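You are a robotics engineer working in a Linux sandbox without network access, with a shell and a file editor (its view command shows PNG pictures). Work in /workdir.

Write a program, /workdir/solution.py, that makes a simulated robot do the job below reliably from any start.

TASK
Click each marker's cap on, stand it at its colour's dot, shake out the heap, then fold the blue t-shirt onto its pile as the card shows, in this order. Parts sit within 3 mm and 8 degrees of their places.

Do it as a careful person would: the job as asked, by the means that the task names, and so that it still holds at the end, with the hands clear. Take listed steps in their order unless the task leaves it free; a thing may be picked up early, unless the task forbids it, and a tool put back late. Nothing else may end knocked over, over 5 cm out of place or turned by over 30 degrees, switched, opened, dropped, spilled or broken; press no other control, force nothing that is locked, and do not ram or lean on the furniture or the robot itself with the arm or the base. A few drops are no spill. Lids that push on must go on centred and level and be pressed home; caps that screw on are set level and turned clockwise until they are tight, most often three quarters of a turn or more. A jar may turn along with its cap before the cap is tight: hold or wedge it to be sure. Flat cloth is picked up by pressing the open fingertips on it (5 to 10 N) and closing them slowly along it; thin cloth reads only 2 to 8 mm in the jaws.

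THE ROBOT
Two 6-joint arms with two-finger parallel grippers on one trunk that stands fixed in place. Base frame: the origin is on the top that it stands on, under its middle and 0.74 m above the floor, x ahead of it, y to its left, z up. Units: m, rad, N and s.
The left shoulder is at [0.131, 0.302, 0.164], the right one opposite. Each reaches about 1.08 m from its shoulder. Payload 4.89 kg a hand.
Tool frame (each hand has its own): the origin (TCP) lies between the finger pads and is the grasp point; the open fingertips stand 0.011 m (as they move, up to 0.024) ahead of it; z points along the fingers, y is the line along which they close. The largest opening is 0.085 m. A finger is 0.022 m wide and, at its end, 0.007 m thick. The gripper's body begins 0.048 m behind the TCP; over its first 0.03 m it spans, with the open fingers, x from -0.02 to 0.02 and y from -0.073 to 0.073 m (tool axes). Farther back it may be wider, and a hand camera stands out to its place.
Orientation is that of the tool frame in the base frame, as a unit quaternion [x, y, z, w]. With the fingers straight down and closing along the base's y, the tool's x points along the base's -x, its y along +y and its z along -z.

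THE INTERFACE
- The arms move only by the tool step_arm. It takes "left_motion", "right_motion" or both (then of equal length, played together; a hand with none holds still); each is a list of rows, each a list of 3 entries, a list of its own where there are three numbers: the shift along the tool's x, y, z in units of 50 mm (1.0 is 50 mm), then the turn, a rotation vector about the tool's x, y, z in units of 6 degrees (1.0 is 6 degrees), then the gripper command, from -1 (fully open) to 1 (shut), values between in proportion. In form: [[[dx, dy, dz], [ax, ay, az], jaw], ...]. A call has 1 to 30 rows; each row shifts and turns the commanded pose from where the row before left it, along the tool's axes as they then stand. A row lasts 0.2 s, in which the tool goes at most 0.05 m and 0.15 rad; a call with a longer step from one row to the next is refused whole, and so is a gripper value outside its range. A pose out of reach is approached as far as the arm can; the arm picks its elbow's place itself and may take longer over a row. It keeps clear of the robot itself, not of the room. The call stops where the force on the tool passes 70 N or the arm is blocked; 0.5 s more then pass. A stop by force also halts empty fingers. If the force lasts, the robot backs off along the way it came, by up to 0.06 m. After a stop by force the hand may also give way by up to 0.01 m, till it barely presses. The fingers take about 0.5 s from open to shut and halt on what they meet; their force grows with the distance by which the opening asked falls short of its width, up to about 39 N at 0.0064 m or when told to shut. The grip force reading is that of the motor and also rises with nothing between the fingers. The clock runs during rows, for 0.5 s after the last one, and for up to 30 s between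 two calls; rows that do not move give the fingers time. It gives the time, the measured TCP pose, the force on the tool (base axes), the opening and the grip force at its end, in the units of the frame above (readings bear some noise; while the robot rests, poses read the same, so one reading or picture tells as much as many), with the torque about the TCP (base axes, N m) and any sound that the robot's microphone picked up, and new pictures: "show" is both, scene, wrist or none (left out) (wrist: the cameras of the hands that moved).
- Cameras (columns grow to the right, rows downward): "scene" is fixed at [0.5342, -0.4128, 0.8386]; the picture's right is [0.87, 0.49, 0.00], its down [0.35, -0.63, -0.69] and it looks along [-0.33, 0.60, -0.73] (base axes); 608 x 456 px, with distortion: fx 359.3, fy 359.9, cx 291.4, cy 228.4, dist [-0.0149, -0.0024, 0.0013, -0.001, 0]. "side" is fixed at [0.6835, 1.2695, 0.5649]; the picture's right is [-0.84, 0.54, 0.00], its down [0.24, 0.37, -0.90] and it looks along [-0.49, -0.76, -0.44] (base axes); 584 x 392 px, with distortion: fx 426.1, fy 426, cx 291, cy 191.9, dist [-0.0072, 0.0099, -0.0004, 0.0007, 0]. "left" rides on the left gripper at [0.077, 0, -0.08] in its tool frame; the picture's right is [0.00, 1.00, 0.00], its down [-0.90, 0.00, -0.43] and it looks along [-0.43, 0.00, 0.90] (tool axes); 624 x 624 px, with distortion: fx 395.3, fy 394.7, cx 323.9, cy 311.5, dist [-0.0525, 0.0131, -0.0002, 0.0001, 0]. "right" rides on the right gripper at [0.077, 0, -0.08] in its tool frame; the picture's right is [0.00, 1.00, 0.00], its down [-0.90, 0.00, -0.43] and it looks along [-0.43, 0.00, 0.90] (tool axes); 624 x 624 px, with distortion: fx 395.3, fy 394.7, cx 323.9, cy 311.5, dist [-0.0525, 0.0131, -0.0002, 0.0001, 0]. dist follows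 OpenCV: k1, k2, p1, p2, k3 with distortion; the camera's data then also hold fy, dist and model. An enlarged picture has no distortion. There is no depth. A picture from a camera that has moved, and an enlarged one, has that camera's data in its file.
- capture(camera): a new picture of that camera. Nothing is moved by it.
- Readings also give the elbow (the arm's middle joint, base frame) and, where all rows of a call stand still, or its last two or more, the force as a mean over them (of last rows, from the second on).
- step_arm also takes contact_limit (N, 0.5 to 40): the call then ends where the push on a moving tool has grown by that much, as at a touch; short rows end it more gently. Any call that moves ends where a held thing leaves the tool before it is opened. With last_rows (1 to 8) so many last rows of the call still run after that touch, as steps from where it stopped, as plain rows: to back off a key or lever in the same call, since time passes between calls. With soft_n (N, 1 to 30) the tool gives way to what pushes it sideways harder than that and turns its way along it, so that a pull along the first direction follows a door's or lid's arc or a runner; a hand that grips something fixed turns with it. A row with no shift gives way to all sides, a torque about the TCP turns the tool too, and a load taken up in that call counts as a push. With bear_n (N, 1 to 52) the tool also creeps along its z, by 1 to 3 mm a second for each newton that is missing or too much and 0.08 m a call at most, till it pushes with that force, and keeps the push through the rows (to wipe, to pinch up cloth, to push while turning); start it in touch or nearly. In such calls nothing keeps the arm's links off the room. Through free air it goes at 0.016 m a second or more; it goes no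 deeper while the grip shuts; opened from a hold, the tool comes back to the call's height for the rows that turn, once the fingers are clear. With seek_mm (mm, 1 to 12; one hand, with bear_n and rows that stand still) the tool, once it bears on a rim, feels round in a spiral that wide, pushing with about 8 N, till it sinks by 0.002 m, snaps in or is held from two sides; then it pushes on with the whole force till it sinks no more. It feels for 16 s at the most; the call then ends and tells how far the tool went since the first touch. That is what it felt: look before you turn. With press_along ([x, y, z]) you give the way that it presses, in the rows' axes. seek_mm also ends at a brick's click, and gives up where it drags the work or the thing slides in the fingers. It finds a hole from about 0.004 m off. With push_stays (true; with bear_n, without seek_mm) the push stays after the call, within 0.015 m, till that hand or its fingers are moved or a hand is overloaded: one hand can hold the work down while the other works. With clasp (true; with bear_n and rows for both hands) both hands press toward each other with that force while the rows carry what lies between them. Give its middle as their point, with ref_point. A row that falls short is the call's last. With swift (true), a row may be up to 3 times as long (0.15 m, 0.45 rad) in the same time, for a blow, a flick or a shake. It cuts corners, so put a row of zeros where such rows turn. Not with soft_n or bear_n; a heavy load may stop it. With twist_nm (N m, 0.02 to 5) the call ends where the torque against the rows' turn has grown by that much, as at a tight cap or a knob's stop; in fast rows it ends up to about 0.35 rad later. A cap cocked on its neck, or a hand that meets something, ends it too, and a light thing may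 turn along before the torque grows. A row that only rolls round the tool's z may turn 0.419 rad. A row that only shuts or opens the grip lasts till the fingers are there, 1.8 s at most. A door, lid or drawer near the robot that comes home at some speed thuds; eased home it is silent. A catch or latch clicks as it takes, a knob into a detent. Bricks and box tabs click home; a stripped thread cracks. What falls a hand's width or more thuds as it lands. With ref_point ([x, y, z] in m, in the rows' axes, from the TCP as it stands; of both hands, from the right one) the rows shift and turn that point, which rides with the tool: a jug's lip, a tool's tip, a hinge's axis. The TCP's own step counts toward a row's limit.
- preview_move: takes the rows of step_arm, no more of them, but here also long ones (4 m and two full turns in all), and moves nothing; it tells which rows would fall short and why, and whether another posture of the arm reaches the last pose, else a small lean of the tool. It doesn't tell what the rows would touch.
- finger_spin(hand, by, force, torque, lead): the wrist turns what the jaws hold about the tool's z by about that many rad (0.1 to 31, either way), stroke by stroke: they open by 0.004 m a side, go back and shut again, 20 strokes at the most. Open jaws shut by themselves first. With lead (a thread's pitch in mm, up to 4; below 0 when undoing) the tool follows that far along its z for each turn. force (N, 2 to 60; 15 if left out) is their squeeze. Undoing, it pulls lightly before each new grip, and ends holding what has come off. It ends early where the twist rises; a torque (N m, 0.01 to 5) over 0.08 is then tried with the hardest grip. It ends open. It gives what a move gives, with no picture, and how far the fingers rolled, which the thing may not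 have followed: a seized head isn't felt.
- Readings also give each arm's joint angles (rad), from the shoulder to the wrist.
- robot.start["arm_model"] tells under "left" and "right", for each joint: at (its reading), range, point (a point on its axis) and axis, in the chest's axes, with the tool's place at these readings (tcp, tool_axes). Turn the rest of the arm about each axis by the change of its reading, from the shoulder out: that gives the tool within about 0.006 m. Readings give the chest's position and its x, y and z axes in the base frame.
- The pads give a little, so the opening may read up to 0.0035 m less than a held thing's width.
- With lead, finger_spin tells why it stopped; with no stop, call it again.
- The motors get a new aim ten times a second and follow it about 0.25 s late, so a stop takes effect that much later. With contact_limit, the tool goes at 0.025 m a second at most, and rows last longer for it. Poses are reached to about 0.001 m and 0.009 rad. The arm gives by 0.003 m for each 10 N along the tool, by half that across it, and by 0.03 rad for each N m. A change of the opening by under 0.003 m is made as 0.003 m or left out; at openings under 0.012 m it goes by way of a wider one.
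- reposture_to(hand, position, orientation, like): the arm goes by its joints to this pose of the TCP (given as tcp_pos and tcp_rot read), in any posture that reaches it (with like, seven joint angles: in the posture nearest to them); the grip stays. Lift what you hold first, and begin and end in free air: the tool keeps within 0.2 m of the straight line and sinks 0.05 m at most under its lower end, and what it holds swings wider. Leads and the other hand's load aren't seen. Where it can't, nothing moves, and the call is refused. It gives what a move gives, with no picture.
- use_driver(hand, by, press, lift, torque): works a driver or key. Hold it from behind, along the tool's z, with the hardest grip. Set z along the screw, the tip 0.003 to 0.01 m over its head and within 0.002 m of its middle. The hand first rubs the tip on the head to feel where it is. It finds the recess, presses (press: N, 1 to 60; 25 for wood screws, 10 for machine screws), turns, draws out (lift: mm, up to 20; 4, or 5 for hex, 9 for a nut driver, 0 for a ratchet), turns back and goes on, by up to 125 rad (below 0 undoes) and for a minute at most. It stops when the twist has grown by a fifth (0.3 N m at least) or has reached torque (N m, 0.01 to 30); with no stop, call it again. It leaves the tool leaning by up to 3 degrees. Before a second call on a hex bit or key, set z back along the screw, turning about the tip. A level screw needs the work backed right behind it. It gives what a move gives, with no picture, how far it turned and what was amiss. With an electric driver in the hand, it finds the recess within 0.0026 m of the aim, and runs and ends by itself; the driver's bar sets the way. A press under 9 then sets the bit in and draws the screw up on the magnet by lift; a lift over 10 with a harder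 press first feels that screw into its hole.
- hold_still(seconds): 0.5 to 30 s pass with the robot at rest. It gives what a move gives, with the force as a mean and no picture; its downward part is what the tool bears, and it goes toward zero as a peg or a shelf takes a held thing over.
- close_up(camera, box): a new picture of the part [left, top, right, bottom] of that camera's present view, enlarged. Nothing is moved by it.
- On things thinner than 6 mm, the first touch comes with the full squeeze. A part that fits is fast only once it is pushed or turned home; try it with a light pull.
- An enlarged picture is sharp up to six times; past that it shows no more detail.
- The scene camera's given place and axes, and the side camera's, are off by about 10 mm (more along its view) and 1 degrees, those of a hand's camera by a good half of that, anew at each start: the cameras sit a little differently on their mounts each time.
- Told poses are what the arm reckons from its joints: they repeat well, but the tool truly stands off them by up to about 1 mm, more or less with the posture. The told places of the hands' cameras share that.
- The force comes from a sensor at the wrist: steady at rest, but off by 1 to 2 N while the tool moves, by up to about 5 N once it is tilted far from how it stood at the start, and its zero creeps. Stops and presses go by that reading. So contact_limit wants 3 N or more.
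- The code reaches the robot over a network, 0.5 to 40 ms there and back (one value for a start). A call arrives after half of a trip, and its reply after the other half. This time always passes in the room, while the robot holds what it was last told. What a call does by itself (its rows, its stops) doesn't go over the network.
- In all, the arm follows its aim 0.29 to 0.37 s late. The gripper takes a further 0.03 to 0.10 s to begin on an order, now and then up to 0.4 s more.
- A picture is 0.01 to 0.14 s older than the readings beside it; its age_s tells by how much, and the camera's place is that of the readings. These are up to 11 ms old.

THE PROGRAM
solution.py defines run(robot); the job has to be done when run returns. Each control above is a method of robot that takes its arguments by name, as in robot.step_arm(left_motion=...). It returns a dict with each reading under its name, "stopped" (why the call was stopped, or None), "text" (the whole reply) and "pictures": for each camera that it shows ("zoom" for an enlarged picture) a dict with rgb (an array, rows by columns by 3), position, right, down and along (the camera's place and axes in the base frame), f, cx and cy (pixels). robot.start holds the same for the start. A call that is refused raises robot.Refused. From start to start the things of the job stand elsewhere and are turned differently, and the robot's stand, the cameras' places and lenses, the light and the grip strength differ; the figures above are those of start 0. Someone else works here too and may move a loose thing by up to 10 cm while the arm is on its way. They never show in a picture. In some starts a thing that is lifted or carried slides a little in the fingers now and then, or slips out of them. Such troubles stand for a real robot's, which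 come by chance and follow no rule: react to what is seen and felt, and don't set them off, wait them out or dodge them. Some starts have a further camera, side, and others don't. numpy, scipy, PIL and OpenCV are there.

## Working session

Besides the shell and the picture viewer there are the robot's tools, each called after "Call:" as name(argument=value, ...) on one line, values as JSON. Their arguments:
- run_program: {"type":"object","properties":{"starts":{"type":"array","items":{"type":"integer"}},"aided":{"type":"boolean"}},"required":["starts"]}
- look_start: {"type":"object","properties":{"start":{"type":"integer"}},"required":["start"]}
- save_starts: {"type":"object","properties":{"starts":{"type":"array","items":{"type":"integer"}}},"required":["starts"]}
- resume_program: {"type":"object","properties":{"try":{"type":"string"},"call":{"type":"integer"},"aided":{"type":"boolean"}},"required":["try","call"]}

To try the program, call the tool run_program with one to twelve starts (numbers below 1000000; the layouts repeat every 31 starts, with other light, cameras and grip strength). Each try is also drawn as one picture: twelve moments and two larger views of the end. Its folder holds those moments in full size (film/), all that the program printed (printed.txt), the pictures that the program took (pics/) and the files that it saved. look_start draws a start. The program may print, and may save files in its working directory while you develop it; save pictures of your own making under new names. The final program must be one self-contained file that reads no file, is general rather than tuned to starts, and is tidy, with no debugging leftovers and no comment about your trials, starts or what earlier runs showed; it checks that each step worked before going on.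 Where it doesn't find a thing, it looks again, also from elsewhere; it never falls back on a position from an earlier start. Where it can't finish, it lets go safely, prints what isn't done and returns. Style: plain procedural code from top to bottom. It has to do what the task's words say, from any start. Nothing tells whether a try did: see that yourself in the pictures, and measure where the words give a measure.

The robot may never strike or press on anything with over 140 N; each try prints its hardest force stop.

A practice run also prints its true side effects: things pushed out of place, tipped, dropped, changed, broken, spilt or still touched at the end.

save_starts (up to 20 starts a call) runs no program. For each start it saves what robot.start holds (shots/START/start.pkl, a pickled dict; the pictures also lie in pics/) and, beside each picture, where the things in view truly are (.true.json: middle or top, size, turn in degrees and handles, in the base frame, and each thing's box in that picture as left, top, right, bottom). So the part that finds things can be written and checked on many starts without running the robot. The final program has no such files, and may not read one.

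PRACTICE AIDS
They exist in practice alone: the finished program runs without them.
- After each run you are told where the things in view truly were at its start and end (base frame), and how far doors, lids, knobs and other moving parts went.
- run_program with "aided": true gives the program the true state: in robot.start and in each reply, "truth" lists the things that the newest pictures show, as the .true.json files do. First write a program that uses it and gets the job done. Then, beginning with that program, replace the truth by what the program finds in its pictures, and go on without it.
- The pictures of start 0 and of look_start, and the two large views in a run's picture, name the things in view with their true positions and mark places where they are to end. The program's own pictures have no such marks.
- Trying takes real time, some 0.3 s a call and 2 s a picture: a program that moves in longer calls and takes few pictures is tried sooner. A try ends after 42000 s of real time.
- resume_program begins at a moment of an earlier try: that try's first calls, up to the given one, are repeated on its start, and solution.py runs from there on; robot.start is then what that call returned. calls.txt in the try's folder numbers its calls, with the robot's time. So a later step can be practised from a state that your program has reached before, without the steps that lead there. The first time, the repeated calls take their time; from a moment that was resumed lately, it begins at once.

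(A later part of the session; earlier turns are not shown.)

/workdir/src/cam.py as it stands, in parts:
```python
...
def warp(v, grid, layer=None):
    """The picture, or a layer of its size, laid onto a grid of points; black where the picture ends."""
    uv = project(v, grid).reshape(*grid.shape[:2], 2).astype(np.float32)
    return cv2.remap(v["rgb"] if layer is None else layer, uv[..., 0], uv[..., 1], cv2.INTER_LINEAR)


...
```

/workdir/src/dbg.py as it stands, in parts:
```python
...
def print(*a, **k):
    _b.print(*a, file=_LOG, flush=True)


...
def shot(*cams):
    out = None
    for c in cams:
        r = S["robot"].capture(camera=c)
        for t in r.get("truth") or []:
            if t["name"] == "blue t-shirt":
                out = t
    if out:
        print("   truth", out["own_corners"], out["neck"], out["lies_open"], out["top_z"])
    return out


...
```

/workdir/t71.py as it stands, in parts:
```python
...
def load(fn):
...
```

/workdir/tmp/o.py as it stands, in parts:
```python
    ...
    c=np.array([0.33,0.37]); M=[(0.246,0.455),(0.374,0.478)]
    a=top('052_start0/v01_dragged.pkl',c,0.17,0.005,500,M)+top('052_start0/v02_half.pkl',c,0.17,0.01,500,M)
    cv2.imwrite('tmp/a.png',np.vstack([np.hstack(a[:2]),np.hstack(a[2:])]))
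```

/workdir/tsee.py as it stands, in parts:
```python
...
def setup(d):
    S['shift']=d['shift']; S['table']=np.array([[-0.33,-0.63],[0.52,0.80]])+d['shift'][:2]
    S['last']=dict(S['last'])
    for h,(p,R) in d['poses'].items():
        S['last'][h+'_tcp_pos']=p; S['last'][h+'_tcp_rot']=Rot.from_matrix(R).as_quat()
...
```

Call:
run_program(starts=[218,219,222,224,226,230,232,236,238,241,244,246], aided=true)

```text
start 218: the program ran to its end; ended at 1184 s after 509 calls; force stops 0; side effects: none; picture: runs/083_start218/film.png
truly, at the start (base frame, m): red marker middle [0.34, -0.121, 0.017], turned 104.0 degrees; yellow marker middle [0.45, -0.121, 0.017], turned 104.0 degrees; green marker middle [0.285, -0.121, 0.017], turned 104.0 degrees; purple marker middle [0.395, -0.121, 0.017], turned 104.0 degrees; red marker cap middle [0.175, -0.004, 0.018], turned 82.0 degrees; yellow marker cap middle [0.137, -0.036, 0.018], turned -166.0 degrees; green marker cap middle [0.228, -0.165, 0.019], turned 161.0 degrees; purple marker cap middle [0.03, -0.103, 0.01], turned -60.0 degrees; blue t-shirt middle [0.052, 0.956, -0.005], its own corners (two of the hem, then the upper outer ends) [[0.037, 0.877, -0.038], [0.029, 0.954, -0.039], [0.152, 0.96, -0.039], [-0.028, 0.905, -0.037]], the middle of its top edge [0.116, 1.041, -0.038], 17% lying open; folded blue t-shirt middle [0.35, 0.081, 0.04], turned 91.0 degrees; folded blue t-shirt middle [0.342, 0.076, 0.019], turned 89.0 degrees; class board middle [0.285, -0.002, 0.011], turned 90.0 degrees; marker block middle [0.127, 0.108, 0.029], turned 90.0 degrees
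truly, at the end (base frame, m): red marker middle [0.118, 0.047, 0.083], turned -33.0 degrees; yellow marker middle [0.118, 0.088, 0.083], turned -30.0 degrees; green marker middle [0.118, 0.127, 0.083], turned -30.0 degrees; purple marker middle [0.118, 0.167, 0.083], turned 0.0 degrees; red marker cap middle [0.118, 0.047, 0.138], turned 46.0 degrees; yellow marker cap middle [0.118, 0.088, 0.138], turned 70.0 degrees; green marker cap middle [0.118, 0.127, 0.138], turned 42.0 degrees; purple marker cap middle [0.118, 0.167, 0.138], turned -115.0 degrees; blue t-shirt middle [0.297, 0.33, 0.027], its own corners (two of the hem, then the upper outer ends) [[0.287, 0.346, 0.033], [0.249, 0.456, 0.011], [0.381, 0.354, 0.023], [0.282, 0.284, 0.002]], the middle of its top edge [0.369, 0.285, 0.006], 18% lying open

start 219: the program ran to its end; ended at 755 s after 371 calls; force stops 0; side effects: none; picture: runs/083_start219/film.png
truly, at the start (base frame, m): red marker middle [0.39, -0.071, 0.017], turned 105.0 degrees; yellow marker middle [0.5, -0.071, 0.017], turned 105.0 degrees; green marker middle [0.335, -0.071, 0.017], turned 105.0 degrees; purple marker middle [0.445, -0.071, 0.017], turned 105.0 degrees; red marker cap middle [0.225, 0.04, 0.019], turned -49.0 degrees; yellow marker cap middle [0.143, 0.018, 0.019], turned 164.0 degrees; green marker cap middle [0.289, -0.096, 0.019], turned 138.0 degrees; purple marker cap middle [0.189, -0.084, 0.019], turned 59.0 degrees; blue t-shirt middle [0.11, 1.012, -0.005], its own corners (two of the hem, then the upper outer ends) [[0.102, 0.932, -0.038], [0.088, 1.009, -0.039], [0.21, 1.023, -0.039], [0.034, 0.956, -0.037]], the middle of its top edge [0.168, 1.102, -0.038], 17% lying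 open; folded blue t-shirt middle [0.4, 0.131, 0.04], turned 91.0 degrees; folded blue t-shirt middle [0.392, 0.126, 0.019], turned 89.0 degrees; class board middle [0.335, 0.048, 0.011], turned 90.0 degrees; marker block middle [0.177, 0.158, 0.029], turned 90.0 degrees
truly, at the end (base frame, m): red marker middle [0.169, 0.097, 0.083], turned -32.0 degrees; yellow marker middle [0.17, 0.138, 0.083], turned -34.0 degrees; green marker middle [0.169, 0.177, 0.083], turned -31.0 degrees; purple marker middle [0.169, 0.217, 0.083], turned 0.0 degrees; red marker cap middle [0.169, 0.097, 0.138], turned -106.0 degrees; yellow marker cap middle [0.17, 0.138, 0.138], turned -135.0 degrees; green marker cap middle [0.169, 0.177, 0.138], turned -121.0 degrees; purple marker cap middle [0.169, 0.217, 0.138], turned 72.0 degrees; blue t-shirt middle [0.404, 0.135, 0.062], its own corners (two of the hem, then the upper outer ends) [[0.292, 0.089, 0.061], [0.315, 0.182, 0.062], [0.389, 0.083, 0.064], [0.365, 0.187, 0.056]], the middle of its top edge [0.287, 0.116, 0.059], 28% lying open

start 222: the program ran to its end; ended at 807 s after 389 calls; force stops 0; side effects: none; picture: runs/083_start222/film.png
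truly, at the start (base frame, m): red marker middle [0.34, -0.121, 0.017], turned 104.0 degrees; yellow marker middle [0.45, -0.121, 0.017], turned 104.0 degrees; green marker middle [0.285, -0.121, 0.017], turned 104.0 degrees; purple marker middle [0.395, -0.121, 0.017], turned 104.0 degrees; red marker cap middle [0.214, -0.112, 0.019], turned -177.0 degrees; yellow marker cap middle [0.1, -0.055, 0.019], turned -49.0 degrees; green marker cap middle [0.235, -0.148, 0.019], turned 159.0 degrees; purple marker cap middle [0.121, -0.235, 0.01], turned -63.0 degrees; blue t-shirt middle [-0.022, 0.94, -0.005], its own corners (two of the hem, then the upper outer ends) [[-0.031, 0.86, -0.038], [-0.045, 0.937, -0.039], [0.078, 0.951, -0.039], [-0.098, 0.884, -0.037]], the middle of its top edge [0.036, 1.03, -0.038], 17% lying open; folded blue t-shirt middle [0.35, 0.081, 0.04], turned 91.0 degrees; folded blue t-shirt middle [0.342, 0.076, 0.019], turned 89.0 degrees; class board middle [0.285, -0.002, 0.011], turned 90.0 degrees
truly, at the end (base frame, m): red marker middle [0.119, 0.048, 0.083], turned -30.0 degrees; yellow marker middle [0.118, 0.089, 0.083], turned -30.0 degrees; green marker middle [0.118, 0.128, 0.083], turned -29.0 degrees; purple marker middle [0.118, 0.167, 0.083], turned -2.0 degrees; red marker cap middle [0.119, 0.048, 0.138], turned 88.0 degrees; yellow marker cap middle [0.118, 0.089, 0.138], turned 75.0 degrees; green marker cap middle [0.118, 0.128, 0.138], turned 63.0 degrees; purple marker cap middle [0.118, 0.167, 0.138], turned 106.0 degrees; blue t-shirt middle [0.36, 0.08, 0.065], its own corners (two of the hem, then the upper outer ends) [[0.251, 0.049, 0.061], [0.29, 0.164, 0.055], [0.349, 0.029, 0.068], [0.305, 0.092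, 0.057]], the middle of its top edge [0.245, 0.077, 0.062], 25% lying open

start 224: the program ran to its end; ended at 773 s after 368 calls; force stops 0; side effects: none; picture: runs/083_start224/film.png
truly, at the start (base frame, m): red marker middle [0.34, -0.121, 0.017], turned 105.0 degrees; yellow marker middle [0.45, -0.121, 0.017], turned 105.0 degrees; green marker middle [0.285, -0.121, 0.017], turned 105.0 degrees; purple marker middle [0.395, -0.121, 0.017], turned 105.0 degrees; red marker cap middle [0.171, -0.009, 0.019], turned 131.0 degrees; yellow marker cap middle [0.152, -0.053, 0.019], turned 152.0 degrees; green marker cap middle [0.177, -0.137, 0.019], turned -172.0 degrees; purple marker cap middle [0.119, -0.176, 0.019], turned -58.0 degrees; blue t-shirt middle [0.072, 0.946, -0.005], its own corners (two of the hem, then the upper outer ends) [[0.066, 0.865, -0.038], [0.049, 0.942, -0.039], [0.171, 0.96, -0.039], [-0.002, 0.887, -0.037]], the middle of its top edge [0.126, 1.037, -0.038], 17% lying open; folded blue t-shirt middle [0.35, 0.081, 0.04], turned 91.0 degrees; folded blue t-shirt middle [0.342, 0.076, 0.019], turned 89.0 degrees; class board middle [0.285, -0.002, 0.011], turned 90.0 degrees; marker block middle [0.127, 0.108, 0.029], turned 90.0 degrees
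truly, at the end (base frame, m): red marker middle [0.119, 0.049, 0.083], turned -30.0 degrees; yellow marker middle [0.119, 0.087, 0.083], turned -39.0 degrees; green marker middle [0.119, 0.128, 0.083], turned -30.0 degrees; purple marker middle [0.118, 0.168, 0.083], turned 3.0 degrees; red marker cap middle [0.119, 0.049, 0.138], turned 45.0 degrees; yellow marker cap middle [0.119, 0.087, 0.138], turned 37.0 degrees; green marker cap middle [0.119, 0.128, 0.138], turned 60.0 degrees; purple marker cap middle [0.118, 0.168, 0.138], turned -74.0 degrees; blue t-shirt middle [0.356, 0.078, 0.064], its own corners (two of the hem, then the upper outer ends) [[0.261, 0.039, 0.055], [0.26, 0.1, 0.06], [0.324, 0.022, 0.067], [0.32, 0.113, 0.057]], the middle of its top edge [0.229, 0.081, 0.049], 27% lying open

start 226: the program ran to its end; ended at 889 s after 422 calls; force stops 0; side effects: none; picture: runs/083_start226/film.png
truly, at the start (base frame, m): red marker middle [0.34, -0.021, 0.017], turned 105.0 degrees; yellow marker middle [0.45, -0.021, 0.017], turned 105.0 degrees; green marker middle [0.285, -0.021, 0.017], turned 105.0 degrees; purple marker middle [0.395, -0.021, 0.017], turned 105.0 degrees; red marker cap middle [0.183, -0.015, 0.018], turned -169.0 degrees; yellow marker cap middle [0.026, 0.076, 0.01], turned -1.0 degrees; green marker cap middle [0.237, -0.048, 0.018], turned 147.0 degrees; purple marker cap middle [0.092, -0.055, 0.018], turned 51.0 degrees; blue t-shirt middle [-0.004, 1.051, -0.005], its own corners (two of the hem, then the upper outer ends) [[-0.005, 0.971, -0.038], [-0.026, 1.046, -0.039], [0.095, 1.071, -0.039], [-0.074, 0.989, -0.037]], the middle of its top edge [0.046, 1.146, -0.038], 17%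 lying open; folded blue t-shirt middle [0.35, 0.181, 0.04], turned 91.0 degrees; folded blue t-shirt middle [0.342, 0.176, 0.019], turned 89.0 degrees; class board middle [0.285, 0.098, 0.011], turned 90.0 degrees
truly, at the end (base frame, m): red marker middle [0.118, 0.148, 0.083], turned -30.0 degrees; yellow marker middle [0.118, 0.189, 0.083], turned -30.0 degrees; green marker middle [0.119, 0.23, 0.083], turned -23.0 degrees; purple marker middle [0.119, 0.27, 0.083], turned 1.0 degrees; red marker cap middle [0.118, 0.148, 0.138], turned 72.0 degrees; yellow marker cap middle [0.118, 0.189, 0.138], turned -131.0 degrees; green marker cap middle [0.119, 0.229, 0.138], turned -103.0 degrees; purple marker cap middle [0.119, 0.27, 0.138], turned 105.0 degrees; blue t-shirt middle [0.348, 0.173, 0.064], its own corners (two of the hem, then the upper outer ends) [[0.243, 0.162, 0.058], [0.244, 0.211, 0.06], [0.34, 0.141, 0.065], [0.306, 0.229, 0.062]], the middle of its top edge [0.24, 0.181, 0.069], 23% lying open

start 230: the program ran to its end; ended at 1028 s after 474 calls; force stops 0; side effects: none; picture: runs/083_start230/film.png
truly, at the start (base frame, m): red marker middle [0.34, -0.221, 0.017], turned 104.0 degrees; yellow marker middle [0.45, -0.221, 0.017], turned 104.0 degrees; green marker middle [0.285, -0.221, 0.017], turned 104.0 degrees; purple marker middle [0.395, -0.221, 0.017], turned 104.0 degrees; red marker cap middle [0.249, -0.187, 0.019], turned -38.0 degrees; yellow marker cap middle [0.175, -0.146, 0.019], turned 115.0 degrees; green marker cap middle [0.239, -0.286, 0.019], turned -7.0 degrees; purple marker cap middle [0.166, -0.249, 0.019], turned -95.0 degrees; blue t-shirt middle [0.022, 0.857, -0.005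], its own corners (two of the hem, then the upper outer ends) [[0.016, 0.776, -0.038], [-0.001, 0.853, -0.039], [0.121, 0.872, -0.039], [-0.052, 0.798, -0.037]], the middle of its top edge [0.076, 0.948, -0.038], 17% lying open; folded blue t-shirt middle [0.35, -0.019, 0.04], turned 91.0 degrees; folded blue t-shirt middle [0.342, -0.024, 0.019], turned 89.0 degrees; class board middle [0.285, -0.102, 0.011], turned 90.0 degrees; marker block middle [0.127, 0.008, 0.029], turned 90.0 degrees
truly, at the end (base frame, m): red marker middle [0.119, -0.052, 0.083], turned -31.0 degrees; yellow marker middle [0.119, -0.012, 0.083], turned -28.0 degrees; green marker middle [0.12, 0.028, 0.083], turned -32.0 degrees; purple marker middle [0.119, 0.068, 0.083], turned -3.0 degrees; red marker cap middle [0.119, -0.052, 0.138], turned 54.0 degrees; yellow marker cap middle [0.119, -0.012, 0.138], turned -136.0 degrees; green marker cap middle [0.12, 0.028, 0.138], turned -105.0 degrees; purple marker cap middle [0.119, 0.068, 0.138], turned -76.0 degrees; blue t-shirt middle [0.351, -0.033, 0.064], its own corners (two of the hem, then the upper outer ends) [[0.275, -0.053, 0.062], [0.278, 0.056, 0.064], [0.315, -0.077, 0.065], [0.311, -0.003, 0.056]], the middle of its top edge [0.234, -0.047, 0.059], 25% lying open; rag middle [0.099, 1.064, -0.015], its own corners [[0.035, 1.041, -0.032], [0.099, 0.982, -0.021], [0.046, 1.025, 0.019], [0.112, 1.176, -0.039]], 21% lying open; folded blue t-shirt middle [0.35, -0.021, 0.04], turned 91.0 degrees; class board middle [0.285, -0.102, 0.011], turned 90.0 degrees; folded blue t-shirt middle [0.342, -0.025, 0.019], turned 89.0 degrees

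start 232: the program ran to its end; ended at 791 s after 382 calls; force stops 0; side effects: none; picture: runs/083_start232/film.png
truly, at the start (base frame, m): red marker middle [0.34, -0.121, 0.017], turned 104.0 degrees; yellow marker middle [0.45, -0.121, 0.017], turned 104.0 degrees; green marker middle [0.285, -0.121, 0.017], turned 104.0 degrees; purple marker middle [0.395, -0.121, 0.017], turned 104.0 degrees; red marker cap middle [0.228, -0.109, 0.018], turned 91.0 degrees; yellow marker cap middle [0.054, -0.105, 0.009], turned 58.0 degrees; green marker cap middle [0.216, -0.193, 0.019], turned 85.0 degrees; purple marker cap middle [0.121, -0.236, 0.01], turned -61.0 degrees; blue t-shirt middle [0.066, 0.956, -0.005], its own corners (two of the hem, then the upper outer ends) [[0.063, 0.875, -0.038], [0.043, 0.951, -0.039], [0.164, 0.974, -0.039], [-0.006, 0.894, -0.037]], the middle of its top edge [0.117, 1.049, -0.038], 17% lying open; folded blue t-shirt middle [0.35, 0.081, 0.04], turned 91.0 degrees; folded blue t-shirt middle [0.342, 0.076, 0.019], turned 89.0 degrees; class board middle [0.285, -0.002, 0.011], turned 90.0 degrees; marker block middle [0.127, 0.108, 0.029], turned 90.0 degrees
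truly, at the end (base frame, m): red marker middle [0.117, 0.048, 0.083], turned -29.0 degrees; yellow marker middle [0.118, 0.089, 0.083], turned -28.0 degrees; green marker middle [0.118, 0.128, 0.083], turned -30.0 degrees; purple marker middle [0.117, 0.167, 0.083], turned 0.0 degrees; red marker cap middle [0.117, 0.048, 0.138], turned 45.0 degrees; yellow marker cap middle [0.118, 0.089, 0.138], turned -46.0 degrees; green marker cap middle [0.118, 0.128, 0.138], turned 50.0 degrees; purple marker cap middle [0.117, 0.167, 0.138], turned 126.0 degrees; blue t-shirt middle [0.35, 0.075, 0.063], its own corners (two of the hem, then the upper outer ends) [[0.243, 0.038, 0.065], [0.251, 0.131, 0.059], [0.334, 0.008, 0.066], [0.308, 0.127, 0.063]], the middle of its top edge [0.239, 0.088, 0.06], 26% lying open

start 236: the program ran to its end; ended at 793 s after 381 calls; force stops 0; side effects: none; picture: runs/083_start236/film.png
truly, at the start (base frame, m): red marker middle [0.34, -0.021, 0.017], turned 105.0 degrees; yellow marker middle [0.45, -0.021, 0.017], turned 105.0 degrees; green marker middle [0.285, -0.021, 0.017], turned 105.0 degrees; purple marker middle [0.395, -0.021, 0.017], turned 105.0 degrees; red marker cap middle [0.187, 0.008, 0.018], turned -179.0 degrees; yellow marker cap middle [0.1, 0.012, 0.018], turned 61.0 degrees; green marker cap middle [0.213, -0.083, 0.019], turned 45.0 degrees; purple marker cap middle [0.132, -0.085, 0.018], turned 72.0 degrees; blue t-shirt middle [0.071, 1.036, -0.005], its own corners (two of the hem, then the upper outer ends) [[0.07, 0.956, -0.038], [0.049, 1.031, -0.039], [0.17, 1.056, -0.039], [0.001, 0.973, -0.037]], the middle of its top edge [0.12, 1.131, -0.038], 17% lying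 open; folded blue t-shirt middle [0.35, 0.181, 0.04], turned 91.0 degrees; folded blue t-shirt middle [0.342, 0.176, 0.019], turned 89.0 degrees; class board middle [0.285, 0.098, 0.011], turned 90.0 degrees; marker block middle [0.127, 0.208, 0.029], turned 90.0 degrees
truly, at the end (base frame, m): red marker middle [0.119, 0.146, 0.083], turned -30.0 degrees; yellow marker middle [0.119, 0.187, 0.083], turned -29.0 degrees; green marker middle [0.118, 0.225, 0.083], turned -32.0 degrees; purple marker middle [0.118, 0.267, 0.083], turned 0.0 degrees; red marker cap middle [0.119, 0.146, 0.138], turned 51.0 degrees; yellow marker cap middle [0.119, 0.187, 0.138], turned -135.0 degrees; green marker cap middle [0.118, 0.225, 0.138], turned 46.0 degrees; purple marker cap middle [0.118, 0.267, 0.138], turned -76.0 degrees; blue t-shirt middle [0.357, 0.179, 0.063], its own corners (two of the hem, then the upper outer ends) [[0.258, 0.14, 0.06], [0.279, 0.245, 0.066], [0.37, 0.187, 0.06], [0.311, 0.23, 0.069]], the middle of its top edge [0.236, 0.179, 0.053], 25% lying open

start 238: the program ran to its end; ended at 995 s after 467 calls; force stops 0; side effects: none; picture: runs/083_start238/film.png
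truly, at the start (base frame, m): red marker middle [0.34, -0.221, 0.017], turned 105.0 degrees; yellow marker middle [0.45, -0.221, 0.017], turned 105.0 degrees; green marker middle [0.285, -0.221, 0.017], turned 105.0 degrees; purple marker middle [0.395, -0.221, 0.017], turned 105.0 degrees; red marker cap middle [0.192, -0.212, 0.019], turned 143.0 degrees; yellow marker cap middle [0.101, -0.113, 0.019], turned 103.0 degrees; green marker cap middle [0.193, -0.274, 0.019], turned 59.0 degrees; purple marker cap middle [0.079, -0.29, 0.017], turned -152.0 degrees; blue t-shirt middle [0.068, 0.851, -0.005], its own corners (two of the hem, then the upper outer ends) [[0.064, 0.77, -0.038], [0.045, 0.846, -0.039], [0.166, 0.868, -0.039], [-0.005, 0.79, -0.037]], the middle of its top edge [0.119, 0.944, -0.038], 17% lying open; folded blue t-shirt middle [0.35, -0.019, 0.04], turned 91.0 degrees; folded blue t-shirt middle [0.342, -0.024, 0.019], turned 89.0 degrees; class board middle [0.285, -0.102, 0.011], turned 90.0 degrees
truly, at the end (base frame, m): red marker middle [0.118, -0.052, 0.083], turned -30.0 degrees; yellow marker middle [0.118, -0.013, 0.083], turned -18.0 degrees; green marker middle [0.12, 0.028, 0.083], turned -40.0 degrees; purple marker middle [0.12, 0.068, 0.083], turned -31.0 degrees; red marker cap middle [0.118, -0.052, 0.138], turned 43.0 degrees; green marker cap middle [0.12, 0.028, 0.138], turned -135.0 degrees; purple marker cap middle [0.12, 0.068, 0.138], turned -150.0 degrees; blue t-shirt middle [0.35, -0.017, 0.064], its own corners (two of the hem, then the upper outer ends) [[0.27, -0.044, 0.063], [0.273, 0.019, 0.066], [0.334, -0.069, 0.066], [0.291, -0.021, 0.055]], the middle of its top edge [0.233, -0.01, 0.058],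 25% lying open; rag middle [0.099, 1.064, -0.015], its own corners [[0.035, 1.041, -0.032], [0.098, 0.982, -0.021], [0.045, 1.025, 0.019], [0.112, 1.176, -0.039]], 21% lying open; folded blue t-shirt middle [0.351, -0.021, 0.04], turned 91.0 degrees; class board middle [0.285, -0.102, 0.011], turned 90.0 degrees; folded blue t-shirt middle [0.342, -0.025, 0.019], turned 88.0 degrees

start 241: the program ran to its end; ended at 835 s after 391 calls; force stops 0; side effects: none; picture: runs/083_start241/film.png
truly, at the start (base frame, m): red marker middle [0.39, -0.071, 0.017], turned 105.0 degrees; yellow marker middle [0.5, -0.071, 0.017], turned 105.0 degrees; green marker middle [0.335, -0.071, 0.017], turned 105.0 degrees; purple marker middle [0.445, -0.071, 0.017], turned 105.0 degrees; red marker cap middle [0.279, -0.061, 0.019], turned -53.0 degrees; yellow marker cap middle [0.156, -0.058, 0.019], turned -27.0 degrees; green marker cap middle [0.274, -0.128, 0.019], turned 134.0 degrees; purple marker cap middle [0.215, -0.117, 0.019], turned -81.0 degrees; blue t-shirt middle [0.05, 0.997, -0.005], its own corners (two of the hem, then the upper outer ends) [[0.038, 0.917, -0.038], [0.027, 0.994, -0.039], [0.15, 1.004, -0.039], [-0.028, 0.943, -0.037]], the middle of its top edge [0.11, 1.084, -0.038], 17% lying open; folded blue t-shirt middle [0.4, 0.131, 0.04], turned 91.0 degrees; folded blue t-shirt middle [0.392, 0.126, 0.019], turned 89.0 degrees; class board middle [0.335, 0.048, 0.011], turned 90.0 degrees; marker block middle [0.177, 0.158, 0.029], turned 90.0 degrees
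truly, at the end (base frame, m): red marker middle [0.169, 0.1, 0.083], turned -31.0 degrees; yellow marker middle [0.169, 0.14, 0.083], turned -39.0 degrees; green marker middle [0.169, 0.179, 0.083], turned -29.0 degrees; purple marker middle [0.169, 0.219, 0.083], turned 14.0 degrees; red marker cap middle [0.169, 0.1, 0.138], turned -120.0 degrees; yellow marker cap middle [0.169, 0.14, 0.138], turned -110.0 degrees; green marker cap middle [0.169, 0.179, 0.138], turned 45.0 degrees; purple marker cap middle [0.169, 0.219, 0.138], turned 119.0 degrees; blue t-shirt middle [0.403, 0.129, 0.063], its own corners (two of the hem, then the upper outer ends) [[0.304, 0.1, 0.062], [0.311, 0.145, 0.063], [0.358, 0.09, 0.067], [0.381, 0.194, 0.06]], the middle of its top edge [0.284, 0.132, 0.053], 27% lying open

start 244: the program ran to its end; ended at 784 s after 389 calls; force stops 0; side effects: none; picture: runs/083_start244/film.png
truly, at the start (base frame, m): red marker middle [0.34, -0.021, 0.017], turned 105.0 degrees; yellow marker middle [0.45, -0.021, 0.017], turned 105.0 degrees; green marker middle [0.285, -0.021, 0.017], turned 105.0 degrees; purple marker middle [0.395, -0.021, 0.017], turned 105.0 degrees; red marker cap middle [0.161, 0.058, 0.019], turned -4.0 degrees; yellow marker cap middle [0.104, 0.095, 0.019], turned 78.0 degrees; green marker cap middle [0.197, -0.048, 0.019], turned 110.0 degrees; purple marker cap middle [0.112, -0.056, 0.019], turned -162.0 degrees; blue t-shirt middle [0.07, 1.042, -0.005], its own corners (two of the hem, then the upper outer ends) [[0.071, 0.961, -0.038], [0.048, 1.036, -0.039], [0.168, 1.064, -0.039], [0.001, 0.978, -0.037]], the middle of its top edge [0.118, 1.137, -0.038], 17% lying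 open; folded blue t-shirt middle [0.35, 0.181, 0.04], turned 91.0 degrees; folded blue t-shirt middle [0.342, 0.176, 0.019], turned 89.0 degrees; class board middle [0.285, 0.098, 0.011], turned 90.0 degrees; marker block middle [0.127, 0.208, 0.029], turned 90.0 degrees
truly, at the end (base frame, m): red marker middle [0.12, 0.147, 0.083], turned -30.0 degrees; yellow marker middle [0.119, 0.188, 0.083], turned -30.0 degrees; green marker middle [0.119, 0.227, 0.083], turned -30.0 degrees; purple marker middle [0.119, 0.267, 0.083], turned -1.0 degrees; red marker cap middle [0.12, 0.147, 0.138], turned 75.0 degrees; yellow marker cap middle [0.119, 0.188, 0.138], turned -134.0 degrees; green marker cap middle [0.119, 0.227, 0.138], turned -119.0 degrees; purple marker cap middle [0.119, 0.267, 0.138], turned -68.0 degrees; blue t-shirt middle [0.351, 0.171, 0.063], its own corners (two of the hem, then the upper outer ends) [[0.259, 0.156, 0.061], [0.271, 0.251, 0.062], [0.33, 0.153, 0.06], [0.313, 0.242, 0.064]], the middle of its top edge [0.232, 0.167, 0.049], 26% lying open

start 246: the program ran to its end; ended at 946 s after 451 calls; force stops 0; side effects: none; picture: runs/083_start246/film.png
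truly, at the start (base frame, m): red marker middle [0.34, -0.171, 0.017], turned 105.0 degrees; yellow marker middle [0.45, -0.171, 0.017], turned 105.0 degrees; green marker middle [0.285, -0.171, 0.017], turned 105.0 degrees; purple marker middle [0.395, -0.171, 0.017], turned 105.0 degrees; red marker cap middle [0.21, -0.132, 0.03], turned -90.0 degrees; yellow marker cap middle [0.147, -0.161, 0.019], turned -10.0 degrees; green marker cap middle [0.245, -0.192, 0.019], turned -134.0 degrees; purple marker cap middle [0.167, -0.244, 0.019], turned 10.0 degrees; blue t-shirt middle [0.071, 0.912, -0.005], its own corners (two of the hem, then the upper outer ends) [[0.07, 0.832, -0.038], [0.048, 0.907, -0.039], [0.169, 0.933, -0.039], [0.0, 0.849, -0.037]], the middle of its top edge [0.119, 1.007, -0.038], 17% lying open; folded blue t-shirt middle [0.35, 0.031, 0.04], turned 91.0 degrees; folded blue t-shirt middle [0.342, 0.026, 0.019], turned 89.0 degrees; class board middle [0.285, -0.052, 0.011], turned 90.0 degrees; marker block middle [0.127, 0.058, 0.029], turned 90.0 degrees
truly, at the end (base frame, m): red marker middle [0.118, -0.001, 0.083], turned -29.0 degrees; yellow marker middle [0.118, 0.039, 0.083], turned -30.0 degrees; green marker middle [0.118, 0.079, 0.083], turned -30.0 degrees; purple marker middle [0.119, 0.118, 0.083], turned 1.0 degrees; red marker cap middle [0.118, -0.001, 0.138], turned -20.0 degrees; yellow marker cap middle [0.118, 0.039, 0.138], turned 45.0 degrees; green marker cap middle [0.118, 0.079, 0.138], turned 61.0 degrees; purple marker cap middle [0.119, 0.118, 0.138], turned 105.0 degrees; blue t-shirt middle [0.35, 0.031, 0.062], its own corners (two of the hem, then the upper outer ends) [[0.245, -0.006, 0.066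], [0.254, 0.084, 0.06], [0.299, -0.006, 0.066], [0.326, 0.094, 0.06]], the middle of its top edge [0.232, 0.036, 0.056], 27% lying open; rag middle [0.099, 1.114, -0.015], its own corners [[0.035, 1.091, -0.032], [0.099, 1.032, -0.021], [0.046, 1.075, 0.019], [0.112, 1.226, -0.039]], 21% lying open; folded blue t-shirt middle [0.351, 0.019, 0.04], turned 90.0 degrees; class board middle [0.285, -0.052, 0.011], turned 90.0 degrees; folded blue t-shirt middle [0.342, 0.017, 0.019], turned 88.0 degrees
```

```bash
cd /workdir; python lg2.py 083; grep RESULT runs/083*/log.txt; python t87.py 083 | head -22
```

```text
== 083_start218 Pl0=52@503 Pr-15=22@535 L0.44/0.47 
  <0.00u 87:1.00 85:0.00> Pr15=48,l15=19@585 
  <0.86d 101:1.00 94:0.77> S15,2 
  <0.93d 100:1.00 94:1.00> Pr45=52,l30=37@653 chk[0.73 0.98 -0.008 0.021] Pr15=22,l15=30@681 chk[0.82 0.97 -0.004 0.022] Pr45=52,l31=19@726 Pr45=52,l31=22@735 Pr45=52,l32=44@748 neck[ 0.005 -0.003] Pl-1=104,r-14=89@803 !on pile [-0.109  0.139 -0.101  0.109] [-0.039  0.019]! !STUCK the shirt doesnt lie square on the pile [fold, check_pile] 834.5! Pl30=44@881 Pr15=22@921 L0.44/0.47 
  <0.00u 109:0.00 74:0.15> Pl0=22@976 Pr15=30@1012 L0.53/0.54 
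  <0.00d 131:0.02 105:0.00> Pl0=44@1076 Pr-15=33@1113 L0.56/0.59 !STUCK stopped in row 4 (left hand): the held thing left the tool [shake_out, shake, follow, go, play] 1122.1! 
  <0.00d 100:0.19 118:0.00> !STUCK the shirts corner isnt where it should be [spread, hem_hold, corner_at] 1148.5! 
  <0.00d 98:0.15 117:0.00> !STUCK the shirt isnt folded [fold_shirt] 1163.0!
== 083_start219 Pl0=63@434 Pr15=21@476 L0.45/0.48 
  <0.00u 91:1.00 71:0.21> Pr15=38,l15=24@519 
  <0.93d 104:1.00 100:1.00> Pr15=21,l45=21@553 chk[0.82 0.99 -0.010 0.016] Pr15=24,l-15=21@580 chk[0.93 1.00 -0.007 0.014] Pr0=53,l15=24@618 Pr0=53,l15=32@626 neck[-0.001  0.003] Pl0=88,r-14=84@680 !on pile [-0.118  0.127 -0.106  0.114] [-0.009  0.007]! H72/84/66/63(15,0)
== 083_start222 Pl-1=59@443 Pr15=31@481 L0.45/0.49 
  <0.00u 88:1.00 83:0.00> Pr45=59,l0=19@543 
  <0.74d 100:0.77 94:1.00> S2,18 S8,25 
  <0.97d 93:0.92 94:1.00> Pr30=28,l45=25@624 chk[0.79 0.99 -0.010 0.016] Pr-15=19,l-15=31@655 chk[0.96 1.00 -0.004 0.010] Pr30=28,l31=25@693 neck[-0.005 -0.001] Pl0=84,r-14=84@749 !on pile [-0.118  0.119 -0.102  0.102] [-0.006  0.003]! H77/88/70/66(74,0)
== 083_start224 Pl0=66@459 Pr-15=31@498 L0.41/0.44 
  <0.00u 98:1.00 76:0.00> Pr15=23,l15=55@545 
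  <0.94d 100:1.00 97:1.00> Pr31=31,l30=27@583 chk[0.83 0.98 -0.007 0.014] Pr-15=23,l-15=43@616 chk[0.91 0.99 -0.005 0.015] Pr15=35,l15=27@657 neck[ 0.006 -0.004] Pl0=90,r-14=94@714 !on pile [-0.111  0.128 -0.108  0.1  ] [-0.014  0.005]! H76/89/70/63(11,159)
== 083_start226 Pl0=20@500 Pr15=36@541 L0.49/0.52 
  <0.00u 97:0.47 75:1.00> Pr30=48,l0=20@593 
  <0.75d 96:1.00 96:1.00> S1,10 S8,14 
  <0.94d 94:1.00 95:1.00> Pr30=20,l45=24@678 chk[0.87 0.97 -0.006 0.019] Pr15=28,l14=48@716 chk[0.86 0.97 -0.004 0.018] Pr30=60,l32=64@756 neck[-0.006 -0.012] Pl0=80,r-15=112@807 !on pile [-0.108  0.132 -0.107  0.098] [-0.03  -0.005]! H76/84/70/68(19,0)
== 083_start230 !STUCK the fingers met something on their way down [click_cap, move_into_the_open, pick] 244.3! Pl0=36@505 Pr15=13@540 Pr15=36@552 L0.48/0.50 
  <0.00u 90:0.10 75:0.21> Pr46=29,l15=32@606 
  <0.67d 97:0.92 90:0.89> S17,12 S16,13 
  <0.74d 96:0.92 91:0.89> S9,16 
  <0.78d 95:0.96 90:0.77> Pr15=20,l15=29@727 
  <0.00u 105:0.32 98:0.00> Pr15=40,l15=49@774 
  <0.99d 98:0.92 91:0.89> Pr15=23,l58=36@818 chk[0.87 0.99 -0.005 0.017] Pr0=23,l15=43@852 chk[0.94 0.99 -0.003 0.016] Pr15=23,l15=43@897 Pr15=52,l15=43@909 neck[-0.002  0.017] Pl0=85,r-14=101@973 !on pile [-0.111  0.13  -0.115  0.096] [-0.019 -0.017]! H77/87/72/68(24,157)
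== 083_start232 Pl0=47@474 Pr15=25@510 L0.45/0.49 
  <0.00u 91:1.00 70:0.55> Pr31=19,l0=59@562 
  <0.93d 103:1.00 103:1.00> Pr31=25,l45=25@600 chk[0.87 0.99 -0.009 0.015] Pr-15=59,l-15=19@634 chk[0.89 1.00 -0.006 0.013] Pr30=59,l30=47@677 neck[-0.002 -0.009] Pl-1=96,r-14=99@736 !on pile [-0.111  0.127 -0.109  0.097] [-0.017  0.001]! H75/86/67/63(19,158)
== 083_start236 Pl0=28@449 Pr15=20@487 L0.47/0.50 
  <0.00u 89:1.00 68:0.55> Pr15=16,l-30=24@537 
  <0.97d 102:1.00 102:1.00> Pr46=28,l45=28@580 chk[0.80 0.96 -0.008 0.017] Pr31=20,l15=32@612 chk[1.00 1.00 -0.006 0.006] Pr30=32,l30=52@652 neck[ 0.    -0.006] Pl0=96,r-14=88@714 !on pile [-0.12   0.132 -0.099  0.097] [-0.016  0.008]! H77/86/68/63(15,153)
== 083_start238 !STUCK stopped in row 10 (right hand): the held thing left the tool [click_cap, step_aside, travel, play] 214.1! !STUCK there is no room to look [add_view, lookout] 244.0! !STUCK stopped in row 6 (right hand): the held thing left the tool [click_cap, move_into_the_open, lay_down, travel, play] 351.3! Pl0=64@634 Pr15=28@669 L0.46/0.50 
  <0.00u 92:1.00 70:0.00> Pr30=31,l15=20@718 
  <0.83d 90:0.47 95:0.89> S5,10 S9,19 
  <1.00d 91:0.55 91:0.86> Pr-15=20,l45=25@800 chk[0.79 0.89 -0.012 0.037] Pr-15=31,l-15=28@831 chk[0.89 1.00 -0.003 0.011] Pr16=31,l15=64@876 neck[-0.002 -0.009] Pl0=101,r-15=92@940 !on pile [-0.111  0.134 -0.101  0.103] [-0.019 -0.001]! H78/87/72/69(195,112)
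== 083_start241 !STUCK there is no room to look [add_view, lookout] 65.8! Pl0=36@505 Pr16=24@543 L0.45/0.49 
  <0.00u 90:1.00 71:0.55> Pr15=20,l15=48@590 
  <0.99d 104:1.00 104:1.00> Pr15=20,l45=24@629 chk[0.93 1.00 -0.011 0.008] Pr15=36,l0=44@665 chk[0.95 1.00 -0.005 0.011] Pr0=56,l30=48@706 neck[ 0.001 -0.001] Pl0=80,r-14=88@760 !on pile [-0.115  0.131 -0.107  0.103] [-0.014  0.001]! H74/83/70/66(13,0)
== 083_start244 Pl0=56@438 Pr15=21@475 L0.47/0.49 
  <0.00u 94:1.00 77:0.00> Pr15=21,l-30=18@526 
  <0.95d 100:1.00 100:1.00> Pr30=24,l58=21@569 chk[0.88 1.00 -0.011 0.013] Pr30=28,l15=28@600 chk[0.92 1.00 -0.002 0.010] Pr32=59,l15=59@643 neck[0.004 0.006] Pl0=80,r-14=91@705 !on pile [-0.114  0.131 -0.108  0.1  ] [-0.02  -0.011]! H75/88/69/67(18,140)
== 083_start246 Pl0=55@474 Pr-16=24@506 L0.44/0.44 
  <0.00u 101:0.77 76:0.00> Pr-15=20,l15=20@556 
  <0.74d 105:1.00 94:0.55> S22,8 S25,4 
  <0.83d 105:0.70 90:0.00> S27,5 
  <0.50d 91:1.00 86:0.77> Pr-15=24,l15=24@666 
  <0.00u 97:1.00 90:0.21> Pr-15=24,l15=24@713 
  <0.90d 103:1.00 94:0.77> Pr15=20,l45=24@754 chk[0.91 0.98 -0.008 0.015] Pr-15=33,l-15=33@785 chk[0.87 0.97 -0.004 0.018] Pr16=35,l15=29@827 neck[-0.003 -0.005] Pl0=92,r-14=99@887 !on pile [-0.111  0.137 -0.107  0.102] [-0.015  0.002]! H73/83/65/62(10,44)
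runs/083_start218/log.txt:RESULT [] False 1183.9
runs/083_start219/log.txt:RESULT [] True 754.5
runs/083_start222/log.txt:RESULT [] True 806.7
runs/083_start224/log.txt:RESULT [] True 772.9
runs/083_start226/log.txt:RESULT [] True 889.1
runs/083_start230/log.txt:RESULT [] True 1027.7
runs/083_start232/log.txt:RESULT [] True 790.9
runs/083_start236/log.txt:RESULT [] True 792.7
runs/083_start238/log.txt:RESULT [] True 995.1
runs/083_start241/log.txt:RESULT [] True 834.7
runs/083_start244/log.txt:RESULT [] True 784.0
runs/083_start246/log.txt:RESULT [] True 945.7
083_start218  [ 31  39  91  37  -6  32  29  -7   6  -5 -10  10   6   0   5  22  50   1]
083_start219  [ 21  38  92  23  -3  27  25   4   4 -15  -3   7  -1   1   3  27  30   2]
083_start222  [ 16  38  92  17  -3  17  23  10  -1  -4 -11   5   2   3   4  26  19   5]
083_start224  [-15  38  94 -16  -3 -17   1   6  -3   0  -6  -1   2   1   1   9   0   2]
083_start226  [11 36 93 12 -6  1 21 -2 -8  0 -7 -5  0 -2  1 22  7  5]
083_start230  [-27  38  94 -30  -4  -9   1   1 -14 -28 -15  -9   0   2   2   8 -19   0]
083_start232  [ -3  38  92 -16   7 -10   9   0  -6   7 -13   1   3   1   4  11  -3   4]
083_start236  [ -8  38  94 -22  10 -12   8   7  -2  -2 -17   4   7   5   6  15  -3   2]
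083_start238  [-14  39  94 -22   2 -22  -3   0   2   9   4   6  -1   3   0   4 -16   5]
083_start241  [ 8 38 92  8 -4  9 13  3 -2  1 -1 -6 -1 -2 -1 16 10  1]
083_start244  [  0  38  94  -4  -2   7  15   1 -10 -14  -6 -16  -2  -2  -3  20   9   1]
083_start246  [-17  37  94 -19  -4 -20  -5   0   0   5  -5   2   3   3   2   4 -30   3]
gx gy ang neckw sides half_neck half_c | cx cy necky topy foldy
[ 0.28 37.92 93.05 -2.67 -1.5   0.28 11.44  1.94 -2.83 -3.83 -7.54 -0.17  1.45  1.02  1.97 15.36  4.44  2.41]
[16.71  0.67  0.95 20.41  4.92 17.39 10.91  4.28  5.52 10.05  6.02  7.24  2.71  2.1   2.42  7.67 20.81  1.68]
half neck [0] [0.01 0.95] 7.2
half neck [3, 4] [2.72 0.81 0.19] 6.6
half c [0] [11.27  0.62] 3.6
half c [3, 4] [13.7   0.55  0.52] 3.7
cy [0] [-2.88  0.18] 4.6
cy [3, 4] [-1.82  0.18  0.35] 4.5
necky [0] [-3.84  0.01] 10.0
```

```bash
cd /workdir && python t83.py 083 | sed 's/None//g'
```

```text
083_start218 pile [-0.  0. 40.]  pile [-0. -1. 40.]  c [-7.  6.] neck [-126.   -5.] [[92, -86], [91, 106], [-137, 74], [-120, -94]]
083_start219 pile [-0. -0. 40.]  pile [-0. -3. 40.]  c [4. 4.] neck [-113.  -15.] [[111, -94], [108, 109], [-109, 99], [-112, -105]]
083_start222 pile [-0.  0. 40.]  pile [-0.  0. 40.]  c [10. -1.] neck [-105.   -4.] [[114, -91], [105, 101], [-111, 76], [-104, -99]]
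083_start224 pile [-0. -0. 40.]  pile [-0. -8. 40.]  c [ 6. -3.] neck [-121.   -0.] [[113, -97], [108, 95], [-112, 86], [-106, -97]]
083_start226 pile [ 0. -0. 40.]  pile [ 0. -0. 40.]  c [-2. -8.] neck [-110.   -0.] [[101, -96], [106, 86], [-109, 81], [-109, -95]]
083_start230 pile [ 0.  0. 40.]  pile [ 0. -2. 40.]  c [  1. -14.] neck [-116.  -28.] [[109, -105], [102, 86], [-112, 72], [-112, -103]]
083_start232 pile [ 0.  0. 40.]  pile [ 3. -8. 40.]  c [ 0. -6.] neck [-111.    7.] [[104, -94], [100, 95], [-120, 80], [-111, -107]]
083_start236 pile [-0.  0. 40.]  pile [ 1. -1. 40.]  c [ 7. -2.] neck [-114.   -2.] [[118, -90], [103, 97], [-122, 64], [-102, -99]]
083_start238 pile [ 0. -0. 40.]  pile [ 1. -2. 40.]  c [0. 2.] neck [-117.    9.] [[111, -90], [102, 102], [-115, 86], [-119, -77]]
083_start241 pile [ 0. -0. 40.]  pile [ 0. -5. 40.]  c [ 3. -2.] neck [-116.    1.] [[104, -106], [112, 95], [-105, 93], [-108, -94]]
083_start244 pile [ 0.  0. 40.]  pile [ 0. -1. 40.]  c [  1. -10.] neck [-118.  -14.] [[103, -108], [111, 76], [-107, 85], [-113, -98]]
083_start246 pile [-0. -0. 40.]  pile [  1. -12.  40.]  c [-0. -0.] neck [-118.    5.] [[111, -93], [102, 98], [-119, 98], [-109, -107]]
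```

View /workdir/tmp/a.png

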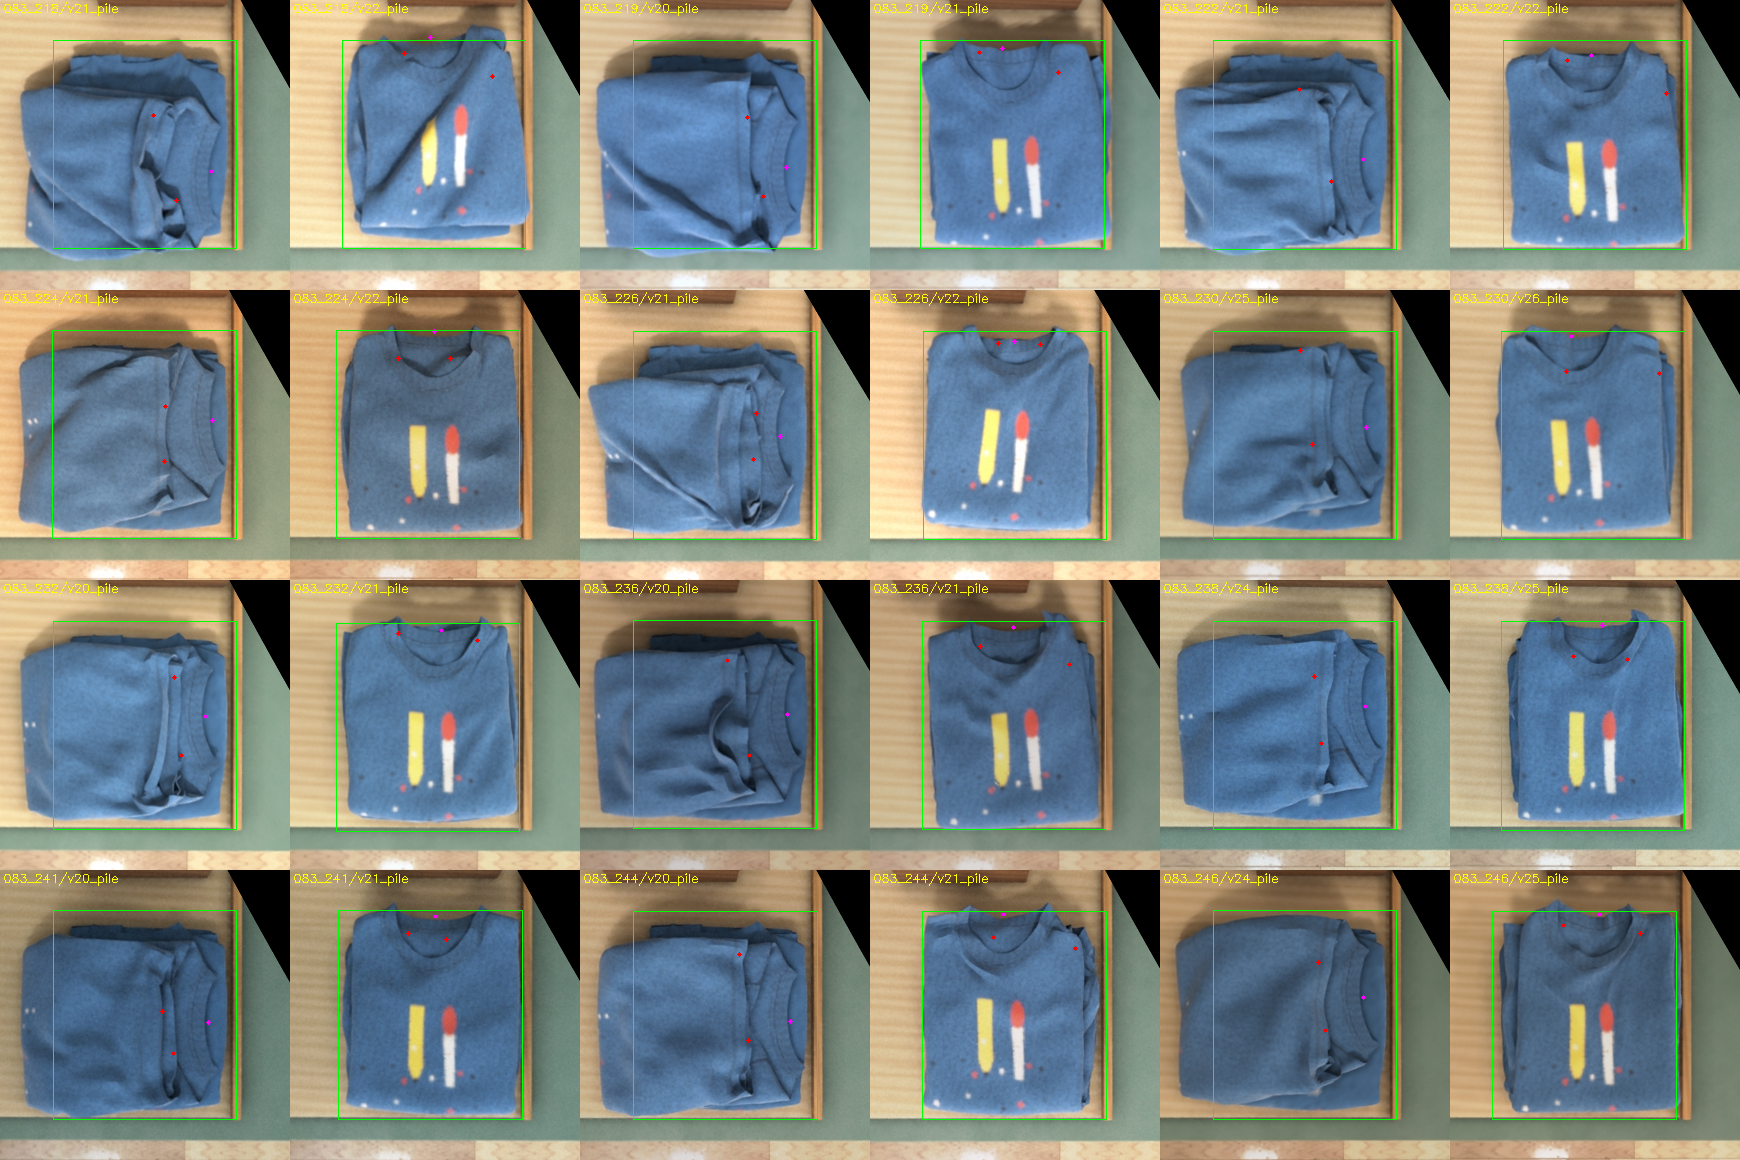

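```bash
cd /workdir && cat > t88.py <<'E'
"""flat, one, strip, dragged"""
from tsee import *
import re
ims=[]
for a in sys.argv[1:]:
  for dr in sorted(glob.glob(f'runs/{a}')):
    fs=sorted(glob.glob(dr+'/v*.pkl'),key=lambda f:int(re.search(r'/v(\d+)',f).group(1)))
    k=next(i for i,f in enumerate(fs) if f.endswith('_dragged.pkl'))
    for f in [fs[k-4],fs[k-2],fs[k]]:
        d=pickle.load(open(f,'rb')); setup(d); t=d['truth'] or {}
        c=np.array([0.31,0.53 if 'drag' not in f else 0.25])+d['shift'][:2]; hx,hy=0.24,0.29; n=(240,290)
        g=np.dstack([*np.meshgrid(c[0]+np.linspace(-hx,hx,n[0]),c[1]+np.linspace(-hy,hy,n[1]),indexing='ij'),np.full(n,0.005)])
        im=np.zeros((*n,3),np.uint8)
        for v in d['views'][::-1 if 'drag' in f else 1]:
            ok=warp(v,g,255-255*v['hidden'])==255; im[ok]=warp(v,g)[ok]
        im=np.ascontiguousarray(im[:,:,::-1]); px=lambda p: tuple(int(x) for x in ((np.array(p[:2])-c+[hx,hy])/0.002)[::-1])
        for p in t.get('own_corners',[])[:2]: cv2.circle(im,px(p),2,(0,0,255),-1)
        if 'neck' in t: cv2.circle(im,px(t['neck']),2,(255,0,255),-1)
        cv2.putText(im,f[5:-4].replace('start',''),(3,12),0,0.4,(0,255,255),1); ims.append(im)
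W=6; ims+=[np.zeros_like(ims[0])]*(-len(ims)%W)
cv2.imwrite('tmp/a.png',np.vstack([np.hstack(ims[i:i+W]) for i in range(0,len(ims),W)]))
E
python t88.py '083*'; grep -h "^neck off" runs/083*/log.txt | sed 's/np.float64//g' | awk '{print}' | python -c "
import sys,re
for l in sys.stdin: print([round(float(x),3) for x in re.findall(r'-?\d+\.\d*(?:e-?\d+)?',l)])"
```

```text
[0.005, -0.003, 90.97, 0.438, 0.002, -0.067, 0.074]
[-0.001, 0.003, 92.387, 0.439, 0.002, -0.071, 0.079]
[-0.005, -0.001, 92.551, 0.438, 0.0, -0.071, 0.073]
[0.006, -0.004, 93.736, 0.442, 0.004, -0.072, 0.075]
[-0.006, -0.012, 92.9, 0.437, 0.007, -0.067, 0.074]
[-0.002, 0.017, 94.231, 0.439, 0.001, -0.07, 0.077]
[-0.002, -0.009, 92.287, 0.438, 0.003, -0.067, 0.078]
[0.0, -0.006, 93.938, 0.444, 0.003, -0.071, 0.075]
[-0.002, -0.009, 93.773, 0.443, 0.007, -0.071, 0.073]
[0.001, -0.001, 91.868, 0.441, 0.005, -0.071, 0.071]
[0.004, 0.006, 93.148, 0.442, 0.002, -0.067, 0.075]
[-0.003, -0.005, 93.854, 0.441, -0.0, -0.072, 0.074]
```

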